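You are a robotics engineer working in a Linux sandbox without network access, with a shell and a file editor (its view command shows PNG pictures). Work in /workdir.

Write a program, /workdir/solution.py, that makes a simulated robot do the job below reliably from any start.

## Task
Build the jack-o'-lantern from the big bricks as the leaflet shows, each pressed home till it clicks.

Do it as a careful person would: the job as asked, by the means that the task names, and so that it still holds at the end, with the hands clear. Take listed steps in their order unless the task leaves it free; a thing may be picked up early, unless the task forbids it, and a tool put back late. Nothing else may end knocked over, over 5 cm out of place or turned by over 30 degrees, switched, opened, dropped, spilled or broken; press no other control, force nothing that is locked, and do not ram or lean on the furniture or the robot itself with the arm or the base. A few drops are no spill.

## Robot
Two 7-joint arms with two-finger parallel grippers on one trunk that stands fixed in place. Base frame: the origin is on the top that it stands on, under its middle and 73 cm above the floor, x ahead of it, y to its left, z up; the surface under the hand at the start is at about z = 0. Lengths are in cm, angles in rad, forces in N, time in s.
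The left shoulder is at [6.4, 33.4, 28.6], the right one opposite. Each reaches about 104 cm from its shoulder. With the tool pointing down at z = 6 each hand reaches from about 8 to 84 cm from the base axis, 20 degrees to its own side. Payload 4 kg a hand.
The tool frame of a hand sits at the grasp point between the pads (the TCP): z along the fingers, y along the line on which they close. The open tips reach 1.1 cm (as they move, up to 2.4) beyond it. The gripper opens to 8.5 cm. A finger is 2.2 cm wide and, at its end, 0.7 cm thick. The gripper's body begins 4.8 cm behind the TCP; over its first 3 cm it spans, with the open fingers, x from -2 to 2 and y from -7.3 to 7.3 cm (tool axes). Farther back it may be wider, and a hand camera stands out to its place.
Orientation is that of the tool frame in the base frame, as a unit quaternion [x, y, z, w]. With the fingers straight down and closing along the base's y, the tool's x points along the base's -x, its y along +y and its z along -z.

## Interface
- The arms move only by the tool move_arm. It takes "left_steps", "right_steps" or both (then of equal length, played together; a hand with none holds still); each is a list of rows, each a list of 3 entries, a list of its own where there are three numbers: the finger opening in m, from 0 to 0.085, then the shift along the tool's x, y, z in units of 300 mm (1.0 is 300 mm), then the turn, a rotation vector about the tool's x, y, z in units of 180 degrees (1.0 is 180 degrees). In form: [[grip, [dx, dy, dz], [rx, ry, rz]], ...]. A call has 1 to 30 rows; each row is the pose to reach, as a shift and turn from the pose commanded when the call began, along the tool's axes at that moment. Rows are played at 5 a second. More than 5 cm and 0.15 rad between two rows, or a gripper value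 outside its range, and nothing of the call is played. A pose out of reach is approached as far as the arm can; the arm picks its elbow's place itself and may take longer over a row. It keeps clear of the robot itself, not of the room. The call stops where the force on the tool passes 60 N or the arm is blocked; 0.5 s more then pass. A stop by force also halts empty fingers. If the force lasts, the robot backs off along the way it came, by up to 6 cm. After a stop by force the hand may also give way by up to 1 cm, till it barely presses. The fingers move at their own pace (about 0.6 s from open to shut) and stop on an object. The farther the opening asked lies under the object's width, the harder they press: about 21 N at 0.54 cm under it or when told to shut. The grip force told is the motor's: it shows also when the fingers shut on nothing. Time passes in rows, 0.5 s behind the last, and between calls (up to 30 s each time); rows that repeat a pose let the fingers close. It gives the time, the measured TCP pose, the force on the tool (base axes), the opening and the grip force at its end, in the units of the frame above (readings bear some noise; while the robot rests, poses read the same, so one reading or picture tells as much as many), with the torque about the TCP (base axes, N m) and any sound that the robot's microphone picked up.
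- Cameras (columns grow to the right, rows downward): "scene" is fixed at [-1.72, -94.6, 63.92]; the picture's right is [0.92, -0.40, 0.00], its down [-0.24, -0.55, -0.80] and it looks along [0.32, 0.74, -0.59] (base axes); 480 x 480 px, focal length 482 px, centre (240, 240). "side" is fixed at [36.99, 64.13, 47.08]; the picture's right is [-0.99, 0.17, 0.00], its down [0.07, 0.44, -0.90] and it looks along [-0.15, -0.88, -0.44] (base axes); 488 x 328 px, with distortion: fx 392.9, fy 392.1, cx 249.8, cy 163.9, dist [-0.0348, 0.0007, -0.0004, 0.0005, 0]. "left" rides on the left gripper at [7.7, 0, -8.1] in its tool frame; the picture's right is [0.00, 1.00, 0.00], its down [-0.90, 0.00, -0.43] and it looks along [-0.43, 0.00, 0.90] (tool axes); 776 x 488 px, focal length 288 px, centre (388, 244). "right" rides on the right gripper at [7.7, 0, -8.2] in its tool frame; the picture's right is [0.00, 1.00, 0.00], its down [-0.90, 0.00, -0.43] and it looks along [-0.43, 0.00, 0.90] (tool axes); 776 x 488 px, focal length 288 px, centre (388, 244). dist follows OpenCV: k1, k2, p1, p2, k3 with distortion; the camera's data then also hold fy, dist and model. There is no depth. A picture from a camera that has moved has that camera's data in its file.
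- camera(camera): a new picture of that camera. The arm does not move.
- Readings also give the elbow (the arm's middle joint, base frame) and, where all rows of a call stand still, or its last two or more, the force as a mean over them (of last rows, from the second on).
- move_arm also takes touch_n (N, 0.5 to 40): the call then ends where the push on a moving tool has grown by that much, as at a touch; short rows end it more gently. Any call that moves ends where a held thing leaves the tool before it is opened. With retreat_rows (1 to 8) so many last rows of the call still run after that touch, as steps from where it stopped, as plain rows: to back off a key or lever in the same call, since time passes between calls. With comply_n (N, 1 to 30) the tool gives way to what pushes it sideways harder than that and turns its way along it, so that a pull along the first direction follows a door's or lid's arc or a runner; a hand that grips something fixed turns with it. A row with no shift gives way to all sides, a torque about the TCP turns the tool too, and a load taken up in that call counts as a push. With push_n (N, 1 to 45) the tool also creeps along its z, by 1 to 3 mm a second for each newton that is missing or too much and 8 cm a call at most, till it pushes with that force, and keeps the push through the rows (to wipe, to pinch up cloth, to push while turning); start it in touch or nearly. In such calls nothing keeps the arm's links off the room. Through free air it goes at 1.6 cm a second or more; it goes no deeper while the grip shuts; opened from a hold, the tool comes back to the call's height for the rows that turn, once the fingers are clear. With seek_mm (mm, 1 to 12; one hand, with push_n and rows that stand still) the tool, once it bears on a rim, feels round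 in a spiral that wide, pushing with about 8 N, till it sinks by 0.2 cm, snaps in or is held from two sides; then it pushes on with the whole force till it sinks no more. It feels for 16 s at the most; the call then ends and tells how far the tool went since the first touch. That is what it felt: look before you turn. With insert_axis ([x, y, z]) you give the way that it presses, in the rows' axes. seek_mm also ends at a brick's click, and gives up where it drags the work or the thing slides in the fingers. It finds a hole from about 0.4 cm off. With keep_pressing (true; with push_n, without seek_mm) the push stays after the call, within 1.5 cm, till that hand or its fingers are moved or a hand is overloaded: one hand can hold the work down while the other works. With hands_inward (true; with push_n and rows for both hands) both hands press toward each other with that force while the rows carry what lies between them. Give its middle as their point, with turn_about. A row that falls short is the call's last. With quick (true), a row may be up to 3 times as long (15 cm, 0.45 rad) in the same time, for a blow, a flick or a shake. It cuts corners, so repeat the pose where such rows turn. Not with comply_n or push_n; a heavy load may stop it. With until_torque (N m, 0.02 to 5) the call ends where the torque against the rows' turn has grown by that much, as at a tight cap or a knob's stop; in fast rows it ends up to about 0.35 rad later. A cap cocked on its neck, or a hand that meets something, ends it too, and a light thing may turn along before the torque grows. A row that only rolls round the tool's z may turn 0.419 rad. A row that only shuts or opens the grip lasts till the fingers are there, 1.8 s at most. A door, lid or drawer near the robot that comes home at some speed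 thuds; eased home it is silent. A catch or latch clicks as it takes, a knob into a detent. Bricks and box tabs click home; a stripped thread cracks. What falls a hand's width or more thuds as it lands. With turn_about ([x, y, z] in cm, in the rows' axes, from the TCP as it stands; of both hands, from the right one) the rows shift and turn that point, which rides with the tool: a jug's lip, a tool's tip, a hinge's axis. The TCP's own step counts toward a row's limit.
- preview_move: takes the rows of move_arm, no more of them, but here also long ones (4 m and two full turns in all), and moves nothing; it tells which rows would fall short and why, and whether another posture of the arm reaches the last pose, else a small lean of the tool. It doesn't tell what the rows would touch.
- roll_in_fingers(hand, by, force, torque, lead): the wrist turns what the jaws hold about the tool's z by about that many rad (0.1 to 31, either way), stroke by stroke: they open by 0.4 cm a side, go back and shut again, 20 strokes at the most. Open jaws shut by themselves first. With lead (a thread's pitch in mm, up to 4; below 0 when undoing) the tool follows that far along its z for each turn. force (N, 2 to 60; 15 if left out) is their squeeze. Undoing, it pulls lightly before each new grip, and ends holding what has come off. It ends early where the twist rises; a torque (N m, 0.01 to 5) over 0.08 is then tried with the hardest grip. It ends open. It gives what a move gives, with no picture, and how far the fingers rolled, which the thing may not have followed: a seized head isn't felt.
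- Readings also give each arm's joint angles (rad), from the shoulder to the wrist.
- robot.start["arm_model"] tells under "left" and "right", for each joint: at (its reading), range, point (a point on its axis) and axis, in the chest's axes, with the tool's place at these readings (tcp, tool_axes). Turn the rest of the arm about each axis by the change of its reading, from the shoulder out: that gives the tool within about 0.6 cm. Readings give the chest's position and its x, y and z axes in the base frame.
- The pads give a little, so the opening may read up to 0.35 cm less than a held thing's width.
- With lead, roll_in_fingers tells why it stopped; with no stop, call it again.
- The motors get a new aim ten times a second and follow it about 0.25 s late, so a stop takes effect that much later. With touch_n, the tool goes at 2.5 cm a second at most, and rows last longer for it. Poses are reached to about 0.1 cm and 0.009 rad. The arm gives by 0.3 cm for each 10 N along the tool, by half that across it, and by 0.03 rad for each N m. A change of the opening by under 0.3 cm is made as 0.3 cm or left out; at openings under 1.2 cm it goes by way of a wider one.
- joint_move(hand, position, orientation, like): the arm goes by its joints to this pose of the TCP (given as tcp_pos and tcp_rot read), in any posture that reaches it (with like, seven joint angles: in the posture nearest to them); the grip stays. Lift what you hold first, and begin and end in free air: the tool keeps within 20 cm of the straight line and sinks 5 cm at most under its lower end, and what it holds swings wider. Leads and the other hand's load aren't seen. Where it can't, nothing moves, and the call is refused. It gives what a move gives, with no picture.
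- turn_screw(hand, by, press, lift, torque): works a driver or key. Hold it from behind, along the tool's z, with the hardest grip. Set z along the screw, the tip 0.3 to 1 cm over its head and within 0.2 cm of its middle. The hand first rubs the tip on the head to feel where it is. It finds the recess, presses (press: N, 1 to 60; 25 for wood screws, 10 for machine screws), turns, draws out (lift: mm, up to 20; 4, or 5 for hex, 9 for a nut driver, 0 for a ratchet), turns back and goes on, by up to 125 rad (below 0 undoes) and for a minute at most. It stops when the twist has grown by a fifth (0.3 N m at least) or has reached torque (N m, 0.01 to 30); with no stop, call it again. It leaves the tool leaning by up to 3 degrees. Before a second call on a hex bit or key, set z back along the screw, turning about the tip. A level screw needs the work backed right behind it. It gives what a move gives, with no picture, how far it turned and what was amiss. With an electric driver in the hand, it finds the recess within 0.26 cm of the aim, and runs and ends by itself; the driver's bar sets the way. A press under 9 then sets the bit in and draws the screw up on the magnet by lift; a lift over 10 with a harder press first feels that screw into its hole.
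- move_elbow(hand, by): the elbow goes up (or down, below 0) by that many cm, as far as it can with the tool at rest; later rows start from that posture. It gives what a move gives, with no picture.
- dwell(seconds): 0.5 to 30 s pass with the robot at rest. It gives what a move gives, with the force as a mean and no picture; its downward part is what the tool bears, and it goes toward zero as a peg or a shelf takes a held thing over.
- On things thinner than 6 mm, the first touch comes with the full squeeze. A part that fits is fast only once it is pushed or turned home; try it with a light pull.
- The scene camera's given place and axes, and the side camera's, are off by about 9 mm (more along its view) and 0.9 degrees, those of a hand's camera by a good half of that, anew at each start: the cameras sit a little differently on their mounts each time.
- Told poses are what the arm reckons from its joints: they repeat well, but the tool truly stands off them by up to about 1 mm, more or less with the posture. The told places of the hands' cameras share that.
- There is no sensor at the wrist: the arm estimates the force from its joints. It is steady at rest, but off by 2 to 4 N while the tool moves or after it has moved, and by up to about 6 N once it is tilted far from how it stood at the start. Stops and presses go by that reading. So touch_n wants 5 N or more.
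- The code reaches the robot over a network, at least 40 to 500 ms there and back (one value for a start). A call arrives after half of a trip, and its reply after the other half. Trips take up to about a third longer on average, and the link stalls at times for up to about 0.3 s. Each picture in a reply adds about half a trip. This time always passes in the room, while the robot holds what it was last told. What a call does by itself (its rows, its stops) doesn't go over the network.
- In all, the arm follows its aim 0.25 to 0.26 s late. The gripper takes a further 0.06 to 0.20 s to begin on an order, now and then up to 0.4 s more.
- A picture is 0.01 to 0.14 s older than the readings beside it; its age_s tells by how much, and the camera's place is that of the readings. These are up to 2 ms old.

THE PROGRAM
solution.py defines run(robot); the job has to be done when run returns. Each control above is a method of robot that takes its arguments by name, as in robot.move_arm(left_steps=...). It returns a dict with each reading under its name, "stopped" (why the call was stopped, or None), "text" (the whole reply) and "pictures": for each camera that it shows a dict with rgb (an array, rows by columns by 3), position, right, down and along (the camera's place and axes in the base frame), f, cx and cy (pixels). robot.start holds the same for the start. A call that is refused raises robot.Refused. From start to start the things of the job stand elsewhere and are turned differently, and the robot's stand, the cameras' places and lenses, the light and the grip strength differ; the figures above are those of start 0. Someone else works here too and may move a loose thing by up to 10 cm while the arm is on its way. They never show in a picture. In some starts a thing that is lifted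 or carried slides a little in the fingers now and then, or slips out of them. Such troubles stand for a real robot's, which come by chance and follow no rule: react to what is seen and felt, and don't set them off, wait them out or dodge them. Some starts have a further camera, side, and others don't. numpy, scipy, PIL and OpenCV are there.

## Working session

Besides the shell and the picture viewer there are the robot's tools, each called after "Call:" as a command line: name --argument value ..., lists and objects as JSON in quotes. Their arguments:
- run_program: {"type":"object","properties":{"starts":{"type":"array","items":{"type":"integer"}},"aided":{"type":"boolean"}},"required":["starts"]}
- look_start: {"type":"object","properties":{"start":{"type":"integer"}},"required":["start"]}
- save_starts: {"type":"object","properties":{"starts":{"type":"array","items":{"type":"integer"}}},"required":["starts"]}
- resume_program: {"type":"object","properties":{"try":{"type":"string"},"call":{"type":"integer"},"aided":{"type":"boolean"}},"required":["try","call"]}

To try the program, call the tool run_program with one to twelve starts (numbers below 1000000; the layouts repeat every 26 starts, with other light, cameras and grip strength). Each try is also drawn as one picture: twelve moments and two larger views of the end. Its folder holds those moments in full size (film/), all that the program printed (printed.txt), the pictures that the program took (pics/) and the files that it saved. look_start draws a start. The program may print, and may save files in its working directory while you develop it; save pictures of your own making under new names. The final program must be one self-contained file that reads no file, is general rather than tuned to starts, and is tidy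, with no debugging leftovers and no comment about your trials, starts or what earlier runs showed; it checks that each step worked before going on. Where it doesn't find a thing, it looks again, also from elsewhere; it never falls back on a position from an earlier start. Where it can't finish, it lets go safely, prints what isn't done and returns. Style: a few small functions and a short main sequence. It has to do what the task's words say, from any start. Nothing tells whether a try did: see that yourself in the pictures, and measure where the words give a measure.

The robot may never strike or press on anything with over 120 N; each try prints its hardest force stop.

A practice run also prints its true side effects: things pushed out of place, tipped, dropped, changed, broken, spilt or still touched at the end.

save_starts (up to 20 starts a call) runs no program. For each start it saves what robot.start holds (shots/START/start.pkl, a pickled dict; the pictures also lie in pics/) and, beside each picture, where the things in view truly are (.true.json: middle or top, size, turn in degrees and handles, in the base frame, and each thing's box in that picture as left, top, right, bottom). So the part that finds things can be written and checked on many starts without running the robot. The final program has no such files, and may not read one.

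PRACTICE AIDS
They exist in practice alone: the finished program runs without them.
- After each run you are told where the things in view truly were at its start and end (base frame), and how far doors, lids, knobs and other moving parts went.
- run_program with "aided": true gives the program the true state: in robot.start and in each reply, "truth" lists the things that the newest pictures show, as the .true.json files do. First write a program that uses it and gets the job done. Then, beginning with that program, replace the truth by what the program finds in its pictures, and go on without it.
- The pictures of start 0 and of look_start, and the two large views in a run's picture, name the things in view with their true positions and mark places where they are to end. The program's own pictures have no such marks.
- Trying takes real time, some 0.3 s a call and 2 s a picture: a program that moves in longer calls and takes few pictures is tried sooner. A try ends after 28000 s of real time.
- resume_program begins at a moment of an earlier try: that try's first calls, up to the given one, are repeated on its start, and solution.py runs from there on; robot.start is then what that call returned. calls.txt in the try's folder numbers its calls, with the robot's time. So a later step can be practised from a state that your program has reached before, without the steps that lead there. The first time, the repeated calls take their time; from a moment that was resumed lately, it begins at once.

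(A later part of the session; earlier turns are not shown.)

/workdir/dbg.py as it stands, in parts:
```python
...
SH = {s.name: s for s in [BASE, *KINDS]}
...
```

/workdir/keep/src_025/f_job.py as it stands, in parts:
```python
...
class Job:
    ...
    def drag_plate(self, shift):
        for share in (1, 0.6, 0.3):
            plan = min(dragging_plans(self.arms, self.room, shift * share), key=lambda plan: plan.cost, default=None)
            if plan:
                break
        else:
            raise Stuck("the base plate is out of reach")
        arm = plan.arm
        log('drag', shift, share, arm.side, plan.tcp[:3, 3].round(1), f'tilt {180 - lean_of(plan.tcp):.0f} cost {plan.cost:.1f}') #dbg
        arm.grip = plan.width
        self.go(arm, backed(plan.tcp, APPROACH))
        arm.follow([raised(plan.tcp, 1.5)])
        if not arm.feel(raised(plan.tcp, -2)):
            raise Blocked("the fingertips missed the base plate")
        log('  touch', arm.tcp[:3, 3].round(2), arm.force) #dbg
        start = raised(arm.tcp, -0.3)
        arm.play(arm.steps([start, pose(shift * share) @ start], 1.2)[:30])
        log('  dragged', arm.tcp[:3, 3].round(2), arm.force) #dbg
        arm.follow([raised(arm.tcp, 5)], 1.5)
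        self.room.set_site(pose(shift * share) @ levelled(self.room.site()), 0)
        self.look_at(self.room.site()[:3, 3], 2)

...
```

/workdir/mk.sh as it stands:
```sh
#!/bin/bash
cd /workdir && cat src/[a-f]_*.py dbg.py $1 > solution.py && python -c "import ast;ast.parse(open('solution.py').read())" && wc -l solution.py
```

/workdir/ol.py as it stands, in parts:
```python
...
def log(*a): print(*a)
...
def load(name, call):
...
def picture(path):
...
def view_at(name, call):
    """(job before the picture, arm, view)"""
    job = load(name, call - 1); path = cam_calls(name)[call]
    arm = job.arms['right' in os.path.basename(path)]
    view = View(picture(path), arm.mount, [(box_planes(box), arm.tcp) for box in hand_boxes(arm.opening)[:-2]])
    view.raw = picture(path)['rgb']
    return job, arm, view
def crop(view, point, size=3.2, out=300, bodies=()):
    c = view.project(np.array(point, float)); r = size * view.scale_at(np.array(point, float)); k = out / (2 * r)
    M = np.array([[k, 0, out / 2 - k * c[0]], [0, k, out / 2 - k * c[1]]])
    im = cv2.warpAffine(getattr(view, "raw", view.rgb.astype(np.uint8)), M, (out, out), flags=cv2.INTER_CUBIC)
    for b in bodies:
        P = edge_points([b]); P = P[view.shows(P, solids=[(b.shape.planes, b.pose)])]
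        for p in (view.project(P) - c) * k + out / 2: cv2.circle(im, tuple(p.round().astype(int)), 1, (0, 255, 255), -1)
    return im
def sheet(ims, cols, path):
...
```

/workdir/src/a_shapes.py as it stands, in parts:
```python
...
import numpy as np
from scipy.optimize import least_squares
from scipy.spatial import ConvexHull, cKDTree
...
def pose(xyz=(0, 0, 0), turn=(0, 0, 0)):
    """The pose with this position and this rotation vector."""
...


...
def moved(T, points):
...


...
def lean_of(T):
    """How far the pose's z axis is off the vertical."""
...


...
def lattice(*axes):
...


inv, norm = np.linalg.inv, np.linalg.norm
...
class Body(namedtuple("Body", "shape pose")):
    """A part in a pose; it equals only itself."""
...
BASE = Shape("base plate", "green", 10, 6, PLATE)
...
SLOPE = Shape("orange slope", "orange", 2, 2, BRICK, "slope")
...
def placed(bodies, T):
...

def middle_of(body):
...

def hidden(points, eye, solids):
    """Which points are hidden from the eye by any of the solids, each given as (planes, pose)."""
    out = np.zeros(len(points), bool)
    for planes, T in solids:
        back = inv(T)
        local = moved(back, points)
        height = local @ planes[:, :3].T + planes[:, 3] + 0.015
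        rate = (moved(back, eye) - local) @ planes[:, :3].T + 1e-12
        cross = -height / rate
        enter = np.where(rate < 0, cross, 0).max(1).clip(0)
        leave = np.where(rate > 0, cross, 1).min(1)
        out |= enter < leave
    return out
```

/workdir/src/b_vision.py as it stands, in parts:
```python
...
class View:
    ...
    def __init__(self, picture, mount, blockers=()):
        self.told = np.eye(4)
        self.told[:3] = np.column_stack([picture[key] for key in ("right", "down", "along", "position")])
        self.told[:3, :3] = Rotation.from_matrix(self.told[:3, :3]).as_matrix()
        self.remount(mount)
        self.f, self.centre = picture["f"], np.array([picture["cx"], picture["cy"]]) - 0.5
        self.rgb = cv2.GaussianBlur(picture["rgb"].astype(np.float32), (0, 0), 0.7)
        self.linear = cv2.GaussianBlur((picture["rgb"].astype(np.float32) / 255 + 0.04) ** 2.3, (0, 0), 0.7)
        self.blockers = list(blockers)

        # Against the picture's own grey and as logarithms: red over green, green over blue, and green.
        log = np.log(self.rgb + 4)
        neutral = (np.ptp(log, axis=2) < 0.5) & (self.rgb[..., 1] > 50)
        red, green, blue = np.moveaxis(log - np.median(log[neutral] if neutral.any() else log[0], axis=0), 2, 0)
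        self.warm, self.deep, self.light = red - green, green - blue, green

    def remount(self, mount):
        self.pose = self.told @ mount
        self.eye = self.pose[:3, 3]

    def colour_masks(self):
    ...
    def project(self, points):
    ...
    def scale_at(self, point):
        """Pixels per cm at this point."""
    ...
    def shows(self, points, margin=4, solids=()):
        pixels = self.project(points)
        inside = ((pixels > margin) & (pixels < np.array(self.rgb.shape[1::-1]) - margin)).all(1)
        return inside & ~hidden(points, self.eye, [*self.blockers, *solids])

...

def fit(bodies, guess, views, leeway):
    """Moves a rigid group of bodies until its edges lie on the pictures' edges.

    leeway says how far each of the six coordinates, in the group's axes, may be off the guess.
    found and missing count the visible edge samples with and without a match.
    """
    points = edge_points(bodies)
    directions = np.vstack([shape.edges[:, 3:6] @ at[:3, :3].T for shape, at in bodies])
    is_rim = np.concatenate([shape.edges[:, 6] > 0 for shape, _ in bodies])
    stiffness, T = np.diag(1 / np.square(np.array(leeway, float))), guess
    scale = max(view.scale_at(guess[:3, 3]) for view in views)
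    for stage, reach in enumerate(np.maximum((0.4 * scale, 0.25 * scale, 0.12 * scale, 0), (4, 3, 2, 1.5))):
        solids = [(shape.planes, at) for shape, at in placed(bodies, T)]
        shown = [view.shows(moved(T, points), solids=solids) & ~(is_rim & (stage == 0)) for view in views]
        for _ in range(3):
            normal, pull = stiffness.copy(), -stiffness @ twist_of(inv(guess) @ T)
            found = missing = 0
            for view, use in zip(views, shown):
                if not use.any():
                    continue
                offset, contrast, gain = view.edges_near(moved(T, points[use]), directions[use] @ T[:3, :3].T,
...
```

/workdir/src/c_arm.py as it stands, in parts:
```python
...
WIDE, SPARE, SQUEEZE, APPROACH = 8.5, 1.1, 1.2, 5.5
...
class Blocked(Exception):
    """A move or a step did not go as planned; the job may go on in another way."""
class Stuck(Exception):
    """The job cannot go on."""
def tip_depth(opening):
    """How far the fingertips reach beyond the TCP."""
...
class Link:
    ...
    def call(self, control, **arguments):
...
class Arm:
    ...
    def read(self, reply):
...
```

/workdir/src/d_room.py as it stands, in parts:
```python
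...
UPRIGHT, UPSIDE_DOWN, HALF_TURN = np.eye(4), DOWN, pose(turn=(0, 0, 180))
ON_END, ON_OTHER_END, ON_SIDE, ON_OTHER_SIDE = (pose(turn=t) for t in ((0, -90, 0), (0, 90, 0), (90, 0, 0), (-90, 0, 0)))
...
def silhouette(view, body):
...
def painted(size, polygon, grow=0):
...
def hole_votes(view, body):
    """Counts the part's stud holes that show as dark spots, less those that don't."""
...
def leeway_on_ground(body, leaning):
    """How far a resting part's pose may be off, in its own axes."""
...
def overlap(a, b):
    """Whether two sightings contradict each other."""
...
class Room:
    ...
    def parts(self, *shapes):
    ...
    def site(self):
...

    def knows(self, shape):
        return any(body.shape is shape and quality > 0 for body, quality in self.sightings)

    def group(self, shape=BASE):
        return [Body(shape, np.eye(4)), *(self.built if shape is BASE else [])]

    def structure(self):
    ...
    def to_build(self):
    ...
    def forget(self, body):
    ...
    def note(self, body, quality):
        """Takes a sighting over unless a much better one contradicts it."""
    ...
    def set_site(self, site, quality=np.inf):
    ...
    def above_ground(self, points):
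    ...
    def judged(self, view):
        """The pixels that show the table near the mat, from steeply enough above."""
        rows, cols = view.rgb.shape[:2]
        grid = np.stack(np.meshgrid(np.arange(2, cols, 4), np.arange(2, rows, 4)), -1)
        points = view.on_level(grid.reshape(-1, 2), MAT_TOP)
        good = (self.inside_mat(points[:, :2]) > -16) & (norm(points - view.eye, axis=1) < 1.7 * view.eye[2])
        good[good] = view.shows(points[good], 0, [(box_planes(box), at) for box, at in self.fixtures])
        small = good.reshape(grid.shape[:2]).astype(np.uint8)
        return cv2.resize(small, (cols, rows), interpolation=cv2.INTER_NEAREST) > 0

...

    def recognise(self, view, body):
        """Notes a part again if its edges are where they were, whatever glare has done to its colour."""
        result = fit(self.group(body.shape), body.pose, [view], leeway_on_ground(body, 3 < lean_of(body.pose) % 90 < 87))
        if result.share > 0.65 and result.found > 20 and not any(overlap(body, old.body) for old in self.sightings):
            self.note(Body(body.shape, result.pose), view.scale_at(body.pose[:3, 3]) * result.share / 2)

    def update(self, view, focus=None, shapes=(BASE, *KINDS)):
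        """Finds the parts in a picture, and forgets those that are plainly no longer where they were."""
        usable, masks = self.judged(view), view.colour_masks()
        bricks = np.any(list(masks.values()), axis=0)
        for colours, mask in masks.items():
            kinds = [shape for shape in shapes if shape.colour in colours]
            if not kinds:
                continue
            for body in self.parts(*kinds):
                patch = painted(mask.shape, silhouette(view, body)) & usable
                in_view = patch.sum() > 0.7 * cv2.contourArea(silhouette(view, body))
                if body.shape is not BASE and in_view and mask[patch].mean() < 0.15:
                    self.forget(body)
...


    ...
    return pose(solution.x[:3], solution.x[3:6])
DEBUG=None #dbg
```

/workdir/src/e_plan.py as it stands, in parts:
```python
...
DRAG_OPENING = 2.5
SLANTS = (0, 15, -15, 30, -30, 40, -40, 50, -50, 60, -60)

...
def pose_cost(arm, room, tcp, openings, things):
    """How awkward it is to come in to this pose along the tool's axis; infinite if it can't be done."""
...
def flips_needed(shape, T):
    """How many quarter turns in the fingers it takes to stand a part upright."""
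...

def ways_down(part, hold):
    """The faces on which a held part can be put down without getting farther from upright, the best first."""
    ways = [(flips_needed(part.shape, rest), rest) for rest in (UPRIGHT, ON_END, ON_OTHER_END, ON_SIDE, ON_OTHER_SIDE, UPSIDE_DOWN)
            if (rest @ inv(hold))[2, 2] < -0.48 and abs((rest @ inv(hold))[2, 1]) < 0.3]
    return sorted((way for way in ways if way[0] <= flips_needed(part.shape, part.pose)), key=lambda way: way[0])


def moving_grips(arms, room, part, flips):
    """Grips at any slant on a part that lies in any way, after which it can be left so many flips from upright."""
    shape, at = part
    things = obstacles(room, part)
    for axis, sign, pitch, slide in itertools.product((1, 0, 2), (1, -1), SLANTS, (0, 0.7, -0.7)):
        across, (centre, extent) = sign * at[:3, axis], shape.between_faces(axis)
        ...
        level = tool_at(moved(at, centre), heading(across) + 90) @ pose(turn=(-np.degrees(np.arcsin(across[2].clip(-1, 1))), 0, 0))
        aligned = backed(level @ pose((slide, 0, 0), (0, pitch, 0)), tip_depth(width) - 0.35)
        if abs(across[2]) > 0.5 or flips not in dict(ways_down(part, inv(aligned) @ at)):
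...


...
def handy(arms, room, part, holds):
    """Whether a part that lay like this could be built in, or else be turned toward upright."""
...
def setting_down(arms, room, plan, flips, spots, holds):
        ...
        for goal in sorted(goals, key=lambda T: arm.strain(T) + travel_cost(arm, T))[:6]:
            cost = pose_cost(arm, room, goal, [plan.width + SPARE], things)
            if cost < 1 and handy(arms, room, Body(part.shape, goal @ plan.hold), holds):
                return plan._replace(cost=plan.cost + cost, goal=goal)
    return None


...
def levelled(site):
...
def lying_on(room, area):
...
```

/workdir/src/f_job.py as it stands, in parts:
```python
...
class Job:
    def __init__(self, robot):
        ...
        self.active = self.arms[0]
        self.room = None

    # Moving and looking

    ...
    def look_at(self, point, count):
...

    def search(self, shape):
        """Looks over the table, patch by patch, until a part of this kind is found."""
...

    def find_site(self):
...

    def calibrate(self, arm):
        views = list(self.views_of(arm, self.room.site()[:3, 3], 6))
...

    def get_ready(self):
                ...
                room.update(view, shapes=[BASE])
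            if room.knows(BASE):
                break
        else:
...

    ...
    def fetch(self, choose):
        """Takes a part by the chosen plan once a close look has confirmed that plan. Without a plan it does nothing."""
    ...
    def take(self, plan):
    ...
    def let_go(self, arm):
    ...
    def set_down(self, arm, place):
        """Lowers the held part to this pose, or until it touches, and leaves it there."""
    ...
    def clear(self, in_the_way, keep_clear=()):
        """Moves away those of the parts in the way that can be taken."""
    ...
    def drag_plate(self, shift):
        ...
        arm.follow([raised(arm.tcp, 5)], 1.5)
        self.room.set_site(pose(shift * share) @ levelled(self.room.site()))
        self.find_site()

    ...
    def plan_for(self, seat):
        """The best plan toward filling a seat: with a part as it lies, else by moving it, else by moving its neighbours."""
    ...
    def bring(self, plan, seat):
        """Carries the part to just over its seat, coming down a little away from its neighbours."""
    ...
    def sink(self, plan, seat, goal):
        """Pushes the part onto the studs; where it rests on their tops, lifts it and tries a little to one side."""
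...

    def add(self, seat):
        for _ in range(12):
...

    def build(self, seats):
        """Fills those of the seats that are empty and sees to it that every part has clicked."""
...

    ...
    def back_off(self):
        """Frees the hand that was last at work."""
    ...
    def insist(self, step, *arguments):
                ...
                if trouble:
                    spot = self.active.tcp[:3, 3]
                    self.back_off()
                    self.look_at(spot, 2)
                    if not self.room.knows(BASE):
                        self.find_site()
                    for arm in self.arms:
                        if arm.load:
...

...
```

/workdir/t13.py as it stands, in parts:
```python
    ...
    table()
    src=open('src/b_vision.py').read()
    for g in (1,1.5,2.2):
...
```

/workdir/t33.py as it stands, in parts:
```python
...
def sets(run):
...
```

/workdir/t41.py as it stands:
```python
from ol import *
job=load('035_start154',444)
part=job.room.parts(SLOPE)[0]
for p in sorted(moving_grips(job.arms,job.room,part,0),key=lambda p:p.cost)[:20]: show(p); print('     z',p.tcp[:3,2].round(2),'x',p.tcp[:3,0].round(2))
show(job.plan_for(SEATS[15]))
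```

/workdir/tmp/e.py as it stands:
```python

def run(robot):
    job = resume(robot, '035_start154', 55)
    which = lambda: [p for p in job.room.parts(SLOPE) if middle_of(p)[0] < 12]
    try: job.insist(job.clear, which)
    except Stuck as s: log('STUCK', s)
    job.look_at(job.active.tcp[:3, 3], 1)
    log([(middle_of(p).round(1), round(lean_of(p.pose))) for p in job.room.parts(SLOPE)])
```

```bash
cd /workdir && python - <<'EOF'
p='src/b_vision.py'; s=open(p).read()
old=s[s.index("        self.rgb = cv2.GaussianBlur"):s.index("    def remount")]
new='''        self.size, self.blockers = picture["rgb"].shape[:2], list(blockers)
        rgb = picture["rgb"].astype(np.float32)
        self.linear = cv2.GaussianBlur((rgb / 255 + 0.04) ** 2.3, (0, 0), 0.7)

        # Against the picture's own grey and as logarithms: red over green, green over blue, and green.
        logs = np.log(cv2.GaussianBlur(rgb, (0, 0), 0.7) + 4)
        neutral = (np.ptp(logs, axis=2) < 0.5) & (logs[..., 1] > 4)
        red, green, blue = np.moveaxis(logs - np.median(logs[neutral] if neutral.any() else logs[0], axis=0), 2, 0)
        self.warm, self.deep, self.light = np.array([red - green, green - blue, green], np.float16)

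'''
s=s.replace(old,new)
s=s.replace("np.array(self.rgb.shape[1::-1]) - margin","np.array(self.size[::-1]) - margin")
s=s.replace('''def fit(bodies, guess, views, leeway):
    """Moves a rigid group of bodies until its edges lie on the pictures' edges.
''','''def fit(bodies, guess, views, leeway, around=()):
    """Moves a rigid group of bodies, which those around it may hide in part, until its edges lie on the pictures' edges.
''').replace("solids = [(shape.planes, at) for shape, at in placed(bodies, T)]","solids = [(shape.planes, at) for shape, at in (*placed(bodies, T), *around)]")
open(p,'w').write(s)
p='src/d_room.py'; s=open(p).read()
s=s.replace("rows, cols = view.rgb.shape[:2]","rows, cols = view.size")
open(p,'w').write(s)
s=open('ol.py').read().replace('getattr(view, "raw", view.rgb.astype(np.uint8))','view.raw'); open('ol.py','w').write(s)
EOF
grep -n "\.rgb" src/*.py
cat > stray.py <<'EOF'
CELL, CELLS = 0.3, np.array([100, 100, 64])


def tumbles(shape):
    """The part's different orientations in which its x or its y axis is level."""
    turns = [pose(turn=(0, 0, yaw)) @ pose(turn=roll * axis) for axis in np.eye(3)[:1 if shape.turns == 4 else 2]
             for roll in np.arange(0, 181 if shape.turns > 1 else 360, 22.5) if roll % 180 for yaw in range(0, 360, 15)]
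    return turns + [pose(turn=(0, 0, yaw)) @ face for face in (UPRIGHT, UPSIDE_DOWN) for yaw in range(0, 360 // shape.turns, 15)]


def inside(body, points):
    return (moved(inv(body.pose), points) @ body.shape.planes[:, :3].T + body.shape.planes[:, 3]).max(1) < 0


def colour_votes(room, view, colour, points):
    """For each point: positive where the picture shows this colour unaccounted for, negative where it rules it out."""
    colours, mask = next(item for item in view.colour_masks().items() if colour in item[0])
    votes = np.select([mask, view.light > LIGHT], [1, NEG], MID) * room.judged(view)
    for body in room.parts() + room.structure():
        covered = True if body.shape.colour in colours else ~mask & (body.shape is not BASE)
        votes[painted(view.size, silhouette(view, body), 2) & covered] = 0
    return cv2.remap(votes.astype(np.float32), view.project(points).astype(np.float32), None, cv2.INTER_NEAREST)


def lying_guesses(shape, votes, floor, near_cell):
    """Lowers the part in every orientation onto the floor near a cell; the poses that cover the most votes, in cells."""
    points = shape.extent * lattice(*[np.linspace(-0.9, 0.9, 5)] * 3)
    points = points[inside(Body(shape, pose(-shape.middle)), points)]
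    places, ranked = near_cell + lattice(*[np.arange(-6, 7)] * 2), []
    for turn in tumbles(shape):
        offsets = moved(turn, np.vstack([points, shape.outline - shape.middle])) / CELL
        i, j = (places[:, None] + offsets[:, :2].round().astype(int)).clip(0, CELLS[:2] - 1).T
        heights = (floor[i, j] - offsets[:, 2:]).max(0)
        k = (heights + offsets[:, 2:]).round().astype(int).clip(0, CELLS[2] - 1)
        cover = votes[i, j, k][:len(points)].sum(0)
        best = cover.argmax()
        ranked.append((cover[best], pose(CELL * np.append(places[best], heights[best])) @ turn @ pose(-shape.middle)))
    return [at for _, at in sorted(ranked, key=lambda guess: -guess[0])[:KEEP]]


def find_fallen(room, views, spot, shape):
    """Looks for a part near a spot, however it lies and on whatever, in several pictures together."""
    t=time.time()
    origin, known = np.append(spot[:2] - CELL * CELLS[:2] / 2, 0), room.parts() + room.structure()
    cells = origin + CELL * lattice(*map(np.arange, CELLS))
    solid = np.any([room.above_ground(cells) < -0.01] + [inside(body, cells) for body in known], axis=0).reshape(CELLS)
    floor = (solid * np.arange(1, CELLS[2] + 1)).max(2)
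    votes = sum(colour_votes(room, view, shape.colour, cells.reshape(-1, CELLS[2], 3)) for view in views).reshape(CELLS) * ~solid
    low = np.arange(CELLS[2]) < maximum_filter(floor, 5)[..., None] + 3 / CELL
    density = gaussian_filter((votes * low).clip(0), 0.8 / CELL)
    if density.max() < 0.25:
        return None
    t1=time.time()
    guesses = lying_guesses(shape, votes, floor, np.unravel_index(density.argmax(), CELLS)[:2])
    t2=time.time()
    fits = [fit([Body(shape, np.eye(4))], pose(origin) @ at, views, (0.7, 0.7, 0.7, 12, 12, 12), known) for at in guesses]
    scores = [result.found - result.missing + 4 * sum(hole_votes(view, Body(shape, result.pose)) for view in views) for result in fits]
    rank = int(np.argmax(scores))
    print('   peak', round(density.max(), 2), 'ranks', [k for k,r in enumerate(scores) if r>0.9*scores[rank]][:8], [round(s) for s in sorted(scores)[::-1][:4]], f'{t1-t:.0f} {t2-t1:.0f} {time.time()-t2:.0f}s')
    return scores[rank], fits[rank].share, Body(shape, fits[rank].pose)
EOF
cat > t34.py <<'EOF'
from t33 import *
from scipy.ndimage import gaussian_filter, maximum_filter
KEEP=100; LIGHT=-0.7; NEG=-2; MID=0
exec(os.environ.get('SET',''))
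exec(open('/workdir/stray.py').read())
ims=[]
for run in sys.argv[1:]:
    found=[]
    for name,calls in sets(run):
        views=[]
        for c in calls:
            job,arm,view=view_at(run,c); views.append(view)
        room=job.room
        best=fit(room.group(),room.site(),views,(1,1,.1,.3,.3,3)); room.set_site(best.pose)
        keep=[]
        for b in found:
            r=fit([Body(b.shape,np.eye(4))],b.pose,views,(.3,.3,.3,5,5,5),room.structure())
            if r.share>0.5: keep.append(Body(b.shape,r.pose))
            else:
                r=find_fallen(room,views,room.site()[:3,3],b.shape); print('  again',b.shape.name,r and r[:2])
                if r and r[1]>0.55: keep.append(r[2])
        found=keep
        for b in found: room.note(b,100)
        t=time.time()
        r=find_fallen(room,views,room.site()[:3,3],SH[name])
        print(run,name,'->',r and (round(r[0]),round(float(r[1]),2),middle_of(r[2]).round(1),round(lean_of(r[2].pose))),f'{time.time()-t:.0f}s')
        if r and r[1]>0.5: found.append(r[2])
        p=middle_of(r[2]) if r else room.site()[:3,3]
        for v in views:
            ims.append(crop(v,p,4.5 if r else 15,150,bodies=[r[2]] if r else []))
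            cv2.putText(ims[-1],name,(3,14),0,0.45,(255,255,255),1)
sheet(ims,10,'a.png')
EOF
./mk.sh && python t34.py 032_start141 033_start141 034_start141
```

```text
1564 solution.py
   peak 1.99 ranks [29, 43] [372, 362, -115, -132] 2 1 6s
032_start141 orange slope -> (372, 0.83, array([28.1,  3.3,  8.7]), 1) 8s
   peak 3.65 ranks [0, 2, 4, 6, 24, 26, 34] [254, 254, 253, 252] 2 0 5s
032_start141 brown tile -> (254, 0.94, array([23.4, -4.9,  1.3]), 0) 7s
   peak 3.95 ranks [15, 49] [318, 306, 260, 143] 1 0 6s
  again orange slope (np.int64(318), np.float64(0.7940630797773655))
   peak 2.0 ranks [3, 12] [803, 801, 131, 111] 2 0 9s
032_start141 orange 2x4 -> (803, 0.88, array([28.2,  2.8,  8.7]), 0) 12s
   peak 1.53 ranks [2, 3, 4, 18, 23, 41, 66] [327, 321, 321, 319] 2 0 6s
032_start141 orange 2x1 -> (327, 0.86, array([25.8,  2. , 11. ]), 0) 8s
   peak 3.22 ranks [5, 17, 25, 95] [461, 459, 457, 455] 2 0 5s
032_start141 orange 2x2 -> (461, 0.94, array([35.6, -2.6,  2.4]), 21) 7s
033_start141 black 2x2 -> None 2s
   peak 1.5 ranks [10, 17, 85] [449, 449, 445, 104] 1 0 6s
033_start141 orange 2x2 -> (449, 0.86, array([24.6,  1.6,  8.7]), 0) 8s
   peak 3.5 ranks [] [-1, -57, -64, -94] 2 0 6s
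033_start141 brown 2x2 -> (-1, 0.5, array([27.4, 11.6,  2.4]), 175) 8s
   peak 2.5 ranks [0, 1, 3, 7] [274, 267, 261, 255] 1 0 5s
033_start141 orange slope -> (274, 0.77, array([24.1, 15.3,  2.5]), 90) 7s
   peak 3.72 ranks [] [-4, -6, -35, -52] 1 0 4s
033_start141 brown tile -> (-4, 0.49, array([27.7, 11.9,  2.1]), 34) 6s
   peak 1.99 ranks [0, 7, 55] [392, 390, 362, 66] 1 0 5s
034_start141 brown 2x2 -> (392, 0.78, array([28.6,  2.4,  8.7]), 1) 7s
   peak 3.41 ranks [0, 1, 23] [415, 415, 409, 74] 1 0 4s
  again brown 2x2 (np.float64(415.0), np.float64(0.8523206751054853))
   peak 1.81 ranks [6, 25] [400, 392, 220, 73] 1 0 5s
034_start141 orange slope -> (400, 0.86, array([29.7,  3. ,  8.7]), 0) 7s
   peak 1.11 ranks [6, 9, 15, 42] [403, 401, 399, 394] 2 0 6s
034_start141 orange 2x2 -> (403, 0.83, array([32.6,  1.9,  8.9]), 25) 8s
   peak 3.38 ranks [17] [216, 175, 99, -44] 1 0 5s
  again orange 2x2 (np.int64(216), np.float64(0.6936936936936937))
   peak 2.39 ranks [] [-50, -95, -126, -139] 2 0 6s
034_start141 black 2x2 -> (-50, 0.46, array([31.4,  2.8,  9.6]), 143) 8s
   peak 4.14 ranks [1, 3, 5, 8, 11, 14, 19] [246, 238, 233, 230] 2 0 5s
034_start141 black 2x2 -> (246, 0.72, array([24.5, -6.9,  2.5]), 91) 7s
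```

View /workdir/tmp/a.png

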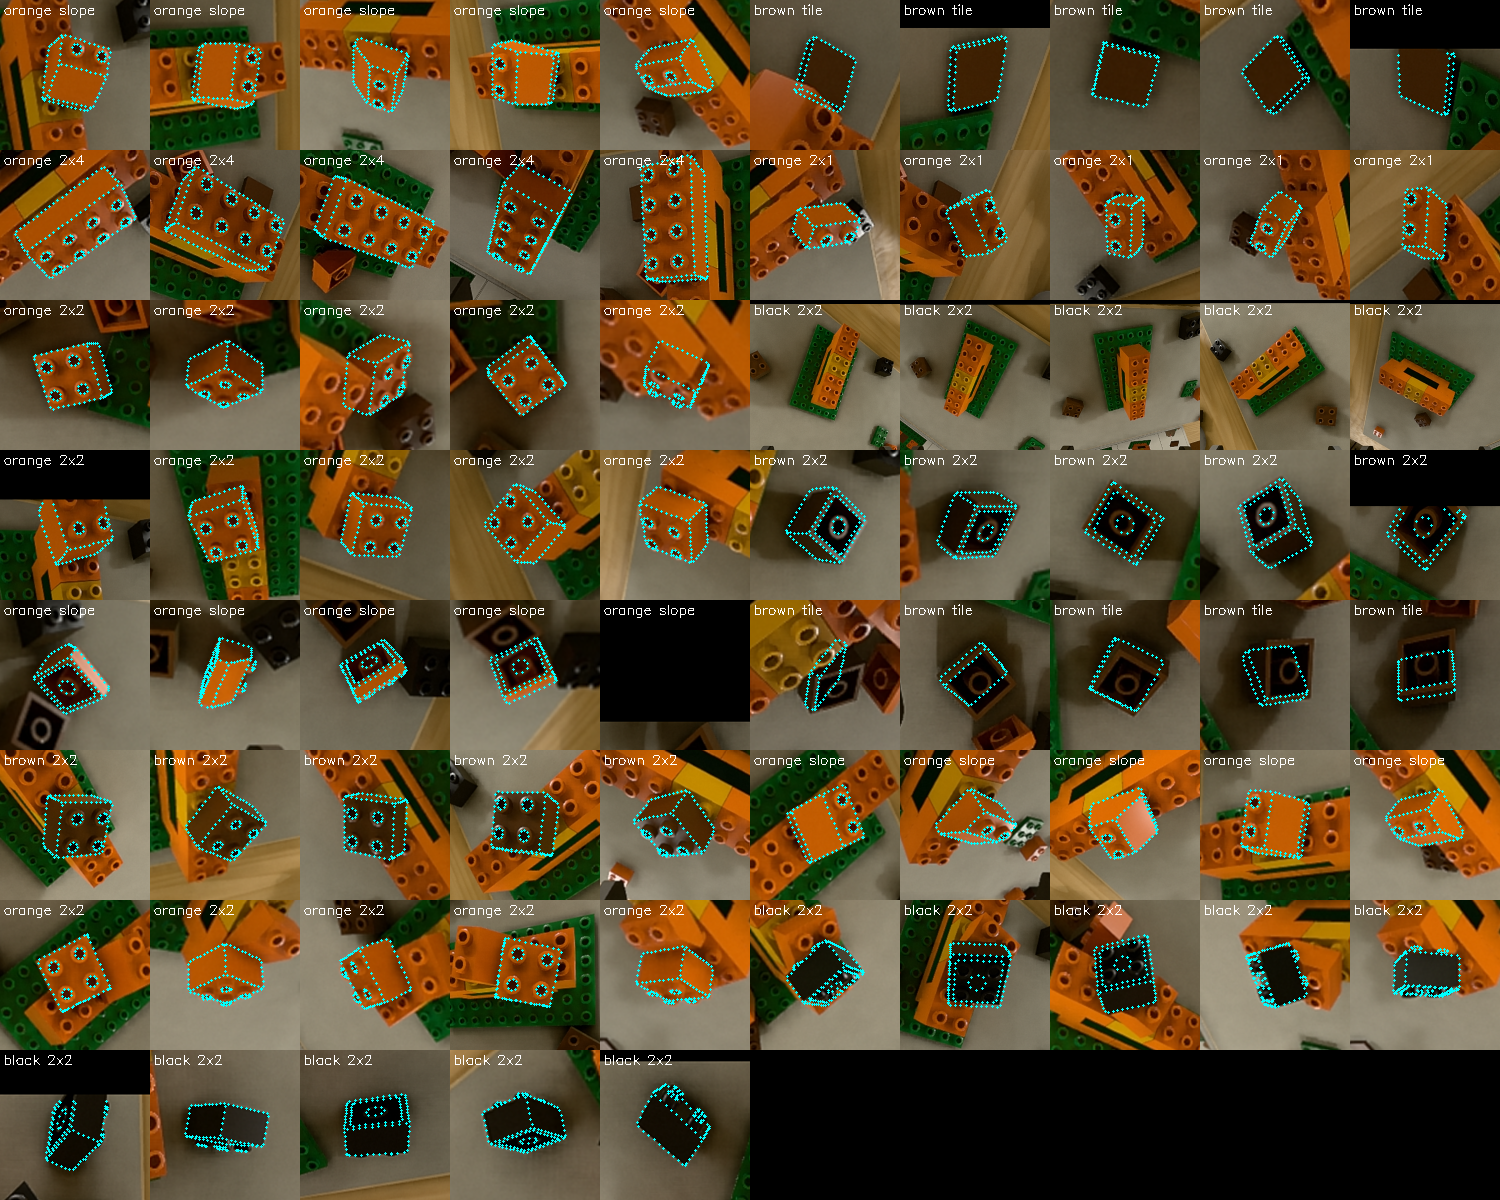

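```bash
cd /workdir && python t35.py
```

```text
0.8827708703374778
[('orange 2x4', array([27. , 34.6,  1.9]), 0, np.float64(8.2)), ('black 2x2', array([20.5, 13.8,  1.9]), 0, np.float64(11.3)), ('base plate', array([28.9,  2.8,  1.3]), 0, inf), ('orange 2x1', array([49.2, 34.6,  1.9]), 0, np.float64(12.6)), ('orange slope', array([34. , 31.6,  1.9]), 0, np.float64(11.8)), ('orange slope', array([24.1, 15.3,  2.5]), 90, np.float64(9.9)), ('green 2x3 plate', array([34.8, 21.2,  1.2]), 0, np.float64(12.0)), ('orange 2x1', array([36.7, 25.2,  1.9]), 0, np.float64(13.4)), ('brown tile', array([ 35.9, -10.8,   1.2]), 180, np.float64(7.8))]
0.9145077720207254
```

View /workdir/tmp/a.png

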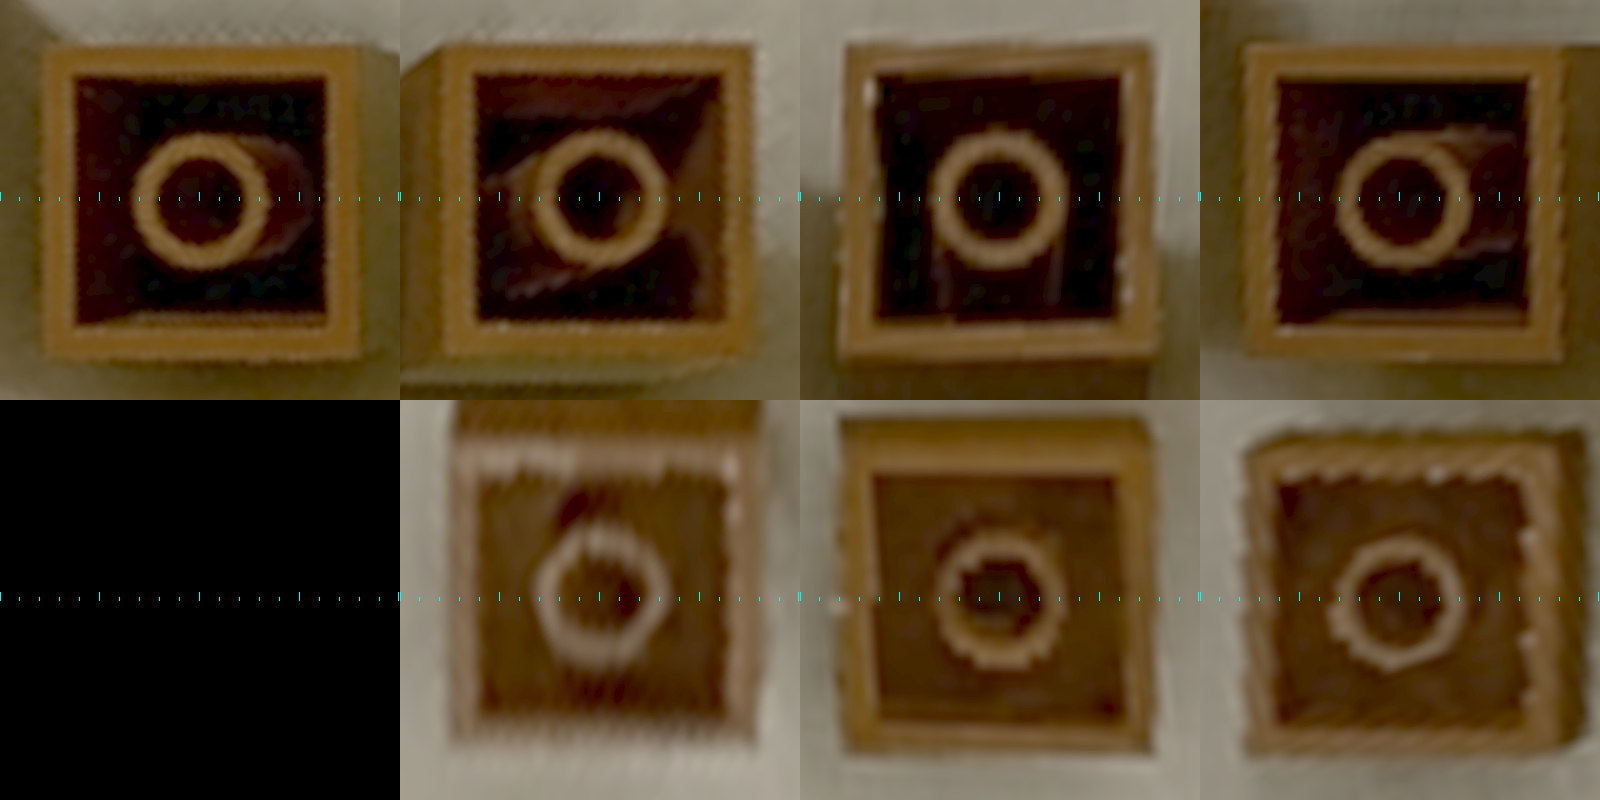

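```bash
cd /workdir && python - <<'EOF'
s=open('stray.py').read()
old=s[s.index("    t2=time.time()"):]
new='''    t2=time.time()
    def match(at):
        result = fit([Body(shape, np.eye(4))], at, views, (0.7, 0.7, 0.7, 12, 12, 12), known)
        return result.found - result.missing + 4 * sum(hole_votes(view, Body(shape, result.pose)) for view in views), result

    matches = [match(pose(origin) @ at) for at in guesses]
    for _ in range(ROUNDS):
        matches = sorted(matches, key=lambda match: -match[0])[:TOP]
        print('     ', [round(m[0]) for m in matches])
        matches += [match(result.pose @ pose(0.35 * way)) for _, result in matches for way in (*np.eye(3), *-np.eye(3))]
    score, best = max(matches, key=lambda match: match[0])
    print('   peak', round(density.max(), 2), f'{t1-t:.0f} {t2-t1:.0f} {time.time()-t2:.0f}s')
    return score, best.share, Body(shape, best.pose)
'''
open('stray.py','w').write(s.replace(old,new))
EOF
sed -i 's/^KEEP=100; /KEEP=60; ROUNDS=2; TOP=6; /' t34.py; python t34.py 033_start141 034_start141 032_start141 | grep -v peak
```

```text
033_start141 black 2x2 -> None 1s
      [449, 449, 104, -12, -168, -181]
      [451, 449, 449, 449, 447, 445]
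033_start141 orange 2x2 -> (451, 0.87, array([24.6,  1.6,  8.7]), 0) 8s
      [-1, -64, -94, -136, -169, -170]
      [387, 386, 385, 385, 385, 385]
033_start141 brown 2x2 -> (389, 0.88, array([27.5, 11.9,  2.3]), 179) 12s
      [264, 260, 260, 256, 81, 70]
      [266, 264, 264, 264, 264, 262]
033_start141 orange slope -> (272, 0.78, array([24.1, 15.3,  2.5]), 90) 10s
      [331, 325, 325, 323, 323, 323]
      [331, 327, 327, 325, 325, 325]
033_start141 brown tile -> (331, 0.93, array([ 35.8, -10.8,   1.2]), 180) 8s
      [392, 390, 362, 66, 60, -122]
      [394, 394, 394, 394, 394, 392]
034_start141 brown 2x2 -> (396, 0.79, array([28.6,  2.4,  8.7]), 1) 10s
      [415, 415, 409, 74, 58, 16]
      [421, 421, 421, 421, 419, 419]
  again brown 2x2 (np.float64(425.0), np.float64(0.8628691983122363))
      [400, 392, -110, -112, -141, -143]
      [400, 400, 400, 398, 396, 396]
034_start141 orange slope -> (402, 0.86, array([29.7,  3. ,  8.7]), 0) 11s
      [403, 401, 399, 394, 344, 335]
      [407, 405, 405, 405, 405, 405]
034_start141 orange 2x2 -> (409, 0.83, array([32.6,  1.9,  8.9]), 25) 10s
      [216, 175, 99, -44, -53, -115]
      [216, 193, 185, 183, 183, 182]
  again orange 2x2 (np.int64(216), np.float64(0.6936936936936937))
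      [-95, -139, -169, -190, -194, -202]
      [178, 176, 175, 173, 170, 169]
034_start141 black 2x2 -> (181, 0.67, array([31.3,  2.8,  9.5]), 42) 10s
      [246, 238, 233, 230, 229, 227]
      [246, 238, 235, 233, 233, 233]
034_start141 black 2x2 -> (246, 0.72, array([24.5, -6.9,  2.5]), 91) 9s
      [372, 362, -115, -132, -150, -153]
      [378, 378, 376, 376, 374, 374]
032_start141 orange slope -> (382, 0.83, array([28.1,  3.3,  8.7]), 1) 10s
      [254, 254, 253, 252, 252, 251]
      [256, 256, 256, 256, 256, 255]
032_start141 brown tile -> (256, 0.94, array([23.4, -4.9,  1.3]), 0) 8s
      [318, 306, 260, -61, -102, -105]
      [319, 318, 317, 317, 315, 315]
  again orange slope (np.int64(319), np.float64(0.7966417910447762))
      [803, 801, 131, 111, -361, -365]
      [811, 807, 807, 805, 803, 803]
032_start141 orange 2x4 -> (811, 0.89, array([28.2,  2.8,  8.7]), 1) 13s
      [327, 321, 321, 317, 317, 315]
      [327, 321, 321, 321, 319, 319]
032_start141 orange 2x1 -> (327, 0.86, array([25.8,  2. , 11. ]), 0) 9s
      [461, 459, 457, 185, 161, 61]
      [461, 459, 459, 459, 459, 459]
032_start141 orange 2x2 -> (461, 0.94, array([35.6, -2.6,  2.4]), 21) 9s
```

```bash
cd /workdir && cp -r src keep/src_035 && python - <<'EOF'
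def sub(p, old, new):
    s=open(p).read(); assert s.count(old)==1,(p,old,s.count(old)); open(p,'w').write(s.replace(old,new))
def between(p,a,b,new):
    s=open(p).read(); i=s.index(a); j=s.index(b,i); open(p,'w').write(s[:i]+new+s[j:])
A,B,C,D,E,F=('src/'+n for n in 'a_shapes.py b_vision.py c_arm.py d_room.py e_plan.py f_job.py'.split())
sub(A,"from scipy.optimize import","from scipy.ndimage import gaussian_filter, maximum_filter\nfrom scipy.optimize import")
sub(A,"def hidden(points, eye, solids):",'''def inside(body, points):
    return (moved(inv(body.pose), points) @ body.shape.planes[:, :3].T + body.shape.planes[:, 3]).max(1) < 0


def hidden(points, eye, solids):''')
between(D,"    def knows(self, shape):","    def group(",'''    def count(self, shape):
        return sum(body.shape is shape and quality > 0 for body, quality in self.sightings)

    def lacks(self, shape):
        return self.count(shape) < (shape is BASE) + sum(seat.shape is shape for seat in self.to_build())

''')
between(D,"    def recognise(","    def update(",'''    def recognise(self, view, body):
        """Notes a part again if its edges are where they were and no new sighting there matches nearly as well."""
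        def match(shape, at):
            leeway = leeway_on_ground(Body(shape, at), 3 < lean_of(at) % 90 < 87)
            return fit(self.group(shape), at, [view], leeway, self.structure())

        result, rivals = match(*body), [match(*part).share + 0.12 for part in self.parts() if overlap(part, body)]
        if result.share > max([0.6, *rivals]) and result.found > 20:
            self.forget(body)
            self.note(Body(body.shape, result.pose), view.scale_at(body.pose[:3, 3]) * result.share / (1 if rivals else 2))

''')
sub(D,"DEBUG=None #dbg",'''

# ---------------------------------------------------------------- finding a part that has fallen

CELL, CELLS = 0.3, np.array([100, 100, 64])


def tumbles(shape):
    """The part's different orientations in which its x or its y axis is level."""
    rolls = [pose(turn=angle * axis) for axis in np.eye(3)[:1 if shape.turns == 4 else 2]
             for angle in np.arange(0, 180 if shape.turns > 1 else 360, 22.5) if angle % 180]
    return [pose(turn=(0, 0, yaw)) @ face for faces, span in ((rolls, 360), ((UPRIGHT, UPSIDE_DOWN), 360 // shape.turns))
            for face in faces for yaw in range(0, span, 15)]


def colour_votes(room, view, colour, points):
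    """For each point: positive where the picture shows this colour unaccounted for, negative where it rules it out."""
    colours, mask = next(item for item in view.colour_masks().items() if colour in item[0])
    votes = np.select([mask, view.light > -0.7], [1, -2]) * room.judged(view)
    for body in room.parts() + room.structure():
        covered = body.shape.colour in colours or ~mask & (body.shape is not BASE)
        votes[painted(view.size, silhouette(view, body), 2) & covered] = 0
    return cv2.remap(votes.astype(np.float32), view.project(points).astype(np.float32), None, cv2.INTER_NEAREST)


def lying_poses(shape, votes, floor, cell):
    """Lowers the part in every orientation onto the floor near a cell; returns the poses that cover the most votes."""
    points = shape.extent * lattice(*[np.linspace(-0.9, 0.9, 5)] * 3)
    points = points[inside(Body(shape, pose(-shape.middle)), points)]
    places, ranked = cell + lattice(range(-6, 7), range(-6, 7)), []
    for turn in tumbles(shape):
        offsets = moved(turn, np.vstack([points, shape.outline - shape.middle])) / CELL
        i, j = (places[:, None] + offsets[:, :2].round().astype(int)).clip(0, CELLS[:2] - 1).T
        heights = (floor[i, j] - offsets[:, 2:]).max(0)
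        k = (heights + offsets[:, 2:]).round().astype(int).clip(0, CELLS[2] - 1)
        cover = votes[i, j, k][:len(points)].sum(0)
        middle = CELL * np.append(places[cover.argmax()], heights[cover.argmax()])
        ranked.append((cover.max(), pose(middle) @ turn @ pose(-shape.middle)))
    return [at for _, at in sorted(ranked, key=lambda guess: -guess[0])[:80]]


def fallen_guesses(room, views, spot, shape):
    """Poses for a part at the place near a spot where the pictures agree on an unexplained patch of its colour."""
    origin = np.append(spot[:2] - CELL * CELLS[:2] / 2, 0)
    cells = origin + CELL * lattice(*map(range, CELLS))
    free = room.above_ground(cells) > -0.01
    for body in room.parts() + room.structure():
        free &= ~inside(body, cells)
    free, cells = free.reshape(CELLS), cells.reshape(-1, CELLS[2], 3)
    floor = (~free * np.arange(1, CELLS[2] + 1)).max(2)
    votes = sum(colour_votes(room, view, shape.colour, cells) for view in views).reshape(CELLS) * free
    low = np.arange(CELLS[2]) < maximum_filter(floor, 5)[..., None] + 3 / CELL
    density = gaussian_filter((votes * low).clip(0), 0.8 / CELL)
    if density.max() < 0.25:
        return []
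    return [pose(origin) @ at for at in lying_poses(shape, votes, floor, np.unravel_index(density.argmax(), CELLS)[:2])]


def note_fallen(room, views, spot, shape):
    """Looks for a part near a spot, however it lies and on whatever, in several pictures together."""
    def match(at):
        result = fit([Body(shape, np.eye(4))], at, views, (0.7, 0.7, 0.7, 12, 12, 12), room.parts() + room.structure())
        return result.found - result.missing + 4 * sum(hole_votes(view, Body(shape, result.pose)) for view in views), result

    rough = sorted(map(match, fallen_guesses(room, views, spot, shape)), key=lambda pair: -pair[0])[:6]
    fine = [match(result.pose @ pose(0.35 * way)) for _, result in rough for way in (*np.eye(3), *-np.eye(3))]
    score, best = max(rough + fine, key=lambda pair: pair[0], default=(0, None))
    log('  fallen', shape.name, spot[:2].round(), len(views), round(score), best and (round(float(best.share), 2), middle_of(Body(shape, best.pose)).round(1), round(lean_of(best.pose)))) #dbg
    if score > 50 and best.share > 0.6:
        room.note(Body(shape, best.pose), 25)
DEBUG=None #dbg''')
sub(E,"SLANTS = (0,","GRIP_PLACES = ((0, 0.35), (0.7, 0.35), (-0.7, 0.35), (0, 0.1))  # sideways, and the tips beyond the middle\nSLANTS = (0,")
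sub(E,"for axis, sign, pitch, slide in itertools.product((1, 0, 2), (1, -1), SLANTS, (0, 0.7, -0.7)):","for axis, sign, pitch, (slide, depth) in itertools.product((1, 0, 2), (1, -1), SLANTS, GRIP_PLACES):")
sub(E,"tip_depth(width) - 0.35)","tip_depth(width) - depth)")
between(E,"def ways_down","def moving_grips",'''def ways_down(part, hold):
    """The faces on which a held part can be put down without getting farther from upright, the best first."""
    faces = [UPRIGHT, ON_END, ON_SIDE, ON_OTHER_SIDE] + ([] if part.shape is SLOPE else [ON_OTHER_END, UPSIDE_DOWN])
    ways = [(flips_needed(part.shape, face), face) for face in faces
            if (face @ inv(hold))[2, 2] < -0.48 and abs((face @ inv(hold))[2, 1]) < 0.3]
    return sorted((way for way in ways if way[0] <= flips_needed(part.shape, part.pose)), key=lambda way: way[0])


''')
sub(E,'''            cost = pose_cost(arm, room, goal, [plan.width + SPARE], things)
            if cost < 1 and handy(arms, room, Body(part.shape, goal @ plan.hold), holds):
                return plan._replace(cost=plan.cost + cost, goal=goal)''','''            cost, fall = pose_cost(arm, room, goal, [plan.width + SPARE], things), (goal @ plan.hold - bodies[0].pose)[2, 3]
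            if cost < 1 and handy(arms, room, Body(part.shape, goal @ plan.hold), holds):
                return plan._replace(cost=plan.cost + cost + fall, goal=goal)''')
between(F,"    def search(","    def calibrate(",'''    def search(self, shape, spots):
        """As long as a part of this kind is lacking, looks at these spots and then over the table, patch by patch."""
        room, ((near_edge, low), (far_edge, high)) = self.room, self.room.mat
        patches = lattice(np.linspace(near_edge - 6, far_edge - 4, 3), np.linspace(low, high, 6))
        for spot in (*spots, *sorted(patches, key=lambda patch: norm(patch - spots[0][:2]))):
            if not room.lacks(shape):
                return
            log('search', shape.name, spot.round()) #dbg
            views = self.look_at(spot, 4)
            if room.lacks(shape) and shape is not BASE and len(views) > 1:
                note_fallen(room, views, spot, shape)
        if not room.count(shape):
            raise Stuck(f"no {shape.name} was found")

''')
sub(F,"if room.knows(BASE):\n                break","if room.count(BASE):\n                break")
sub(F,'''        self.room.set_site(pose(shift * share) @ levelled(self.room.site()))
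        self.find_site()''','''        self.room.set_site(pose(shift * share) @ levelled(self.room.site()), 0)
        self.search(BASE, [self.room.site()[:3, 3]])''')
sub(F,'''                    spot = self.active.tcp[:3, 3]
                    self.back_off()
                    self.look_at(spot, 2)
                    if not self.room.knows(BASE):
                        self.find_site()
''','''                    self.mishap = self.active.tcp[:3, 3]
                    self.back_off()
                    self.look_at(self.mishap, 2)
                    self.search(BASE, [self.room.site()[:3, 3]])
''')
sub(F,'''        self.room = None
''','''        self.room = None
        self.mishap = self.active.tcp[:3, 3]
''')
between(F,"    def add(self, seat):","    def build(",'''    def obtain(self, seat):
        """Takes a part for a seat, after moving and turning parts as needed; returns the plan by which it was taken."""
        room = self.room
        self.search(seat.shape, [self.mishap, room.site()[:3, 3]])
        self.clear(lambda: lying_on(room, moved(room.site(), lattice(np.linspace(-6, 6, 13), range(-3, 4), [0]))))
        for _ in range(10):
            plan = self.fetch(lambda: self.plan_for(seat))
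            if plan is None:
                spots = [middle_of(part) for part in room.parts(seat.shape)]
                room.sightings = [old for old in room.sightings if old.body.shape is not seat.shape]
                self.search(seat.shape, spots + [self.mishap])
            elif plan.goal is None:
                return plan
            else:
                self.set_down(plan.arm, plan.goal @ plan.hold)
        raise Stuck(f"no {seat.shape.name} could be taken")

    def add(self, seat):
        plan = self.obtain(seat)
        self.sink(plan, seat, self.bring(plan, seat))
        self.room.built.append(seat)
        self.let_go(plan.arm)

''')
EOF
grep -n "knows\|find_site" src/*.py
cat > slip.py <<'EOF'

# dev: deliberate slips while carrying
RNG = np.random.default_rng(); SLIPS = [0]
_follow = Arm.follow
def follow(self, path, stride=4.5):
    if self.load and len(path) > 2 and SLIPS[0] < MAXSLIPS and RNG.random() < P * (2 if self.load.shape.colour != 'orange' or self.load.shape is SLOPE else 1):
        SLIPS[0] += 1
        steps = self.steps(path, stride)
        k = int(len(steps) * RNG.uniform(0.3, 1.05))
        if k > 8: _follow(self, [steps[i] for i in range(k - 6)], stride); steps = steps[k - 6:]; k = 6
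        steps = (steps + steps[-1:] * 4)[:k + 3]
        rows = self.rows(steps)
        for row in rows[k:]: row[0] = (self.opening + 1.5) / 100
        self.read(self.link.call("move_arm", **{f"{self.side}_steps": rows})); self.aim = self.tcp; self.grip = self.opening
        name = self.load.shape.name; self.load = None
        raise Blocked(f"INJECTED slip of {name} at site-rel {(inv(JOB[-1].room.site()) @ self.tcp)[:3, 3].round(1)}")
    return _follow(self, path, stride)
Arm.follow = follow
EOF
(echo "P, MAXSLIPS = 0.16, 6"; cat slip.py) > tmp/e.py; ./mk.sh tmp/e.py; cat > sm.sh <<'EOF'
#!/bin/bash
# short view of logs: only the unusual lines
for d in $(ls -d /workdir/runs/$1*); do echo == $(basename $d) built $(grep -c BUILT $d/log.txt) calls $(wc -l < $d/calls.txt) renudges $(grep 'down (' $d/log.txt | grep -vc 'down (-0.04, 0.02)') $(tail -1 $d/printed.txt | cut -c1-100);
grep 'TROUBLE\|HEARD\|\] drag\|short\|search\|fallen\|take.* move' $d/log.txt | cut -c1-${2:-130}; done
EOF
python t41.py | tail -1
```

```text
1674 solution.py
orange slope left cost 2.58 width 3.1 tcp [  7.6 -22.9   2.7] tilt 30 -> [ 18.6 -10.2   3.6] tilt 30 lean 0
```

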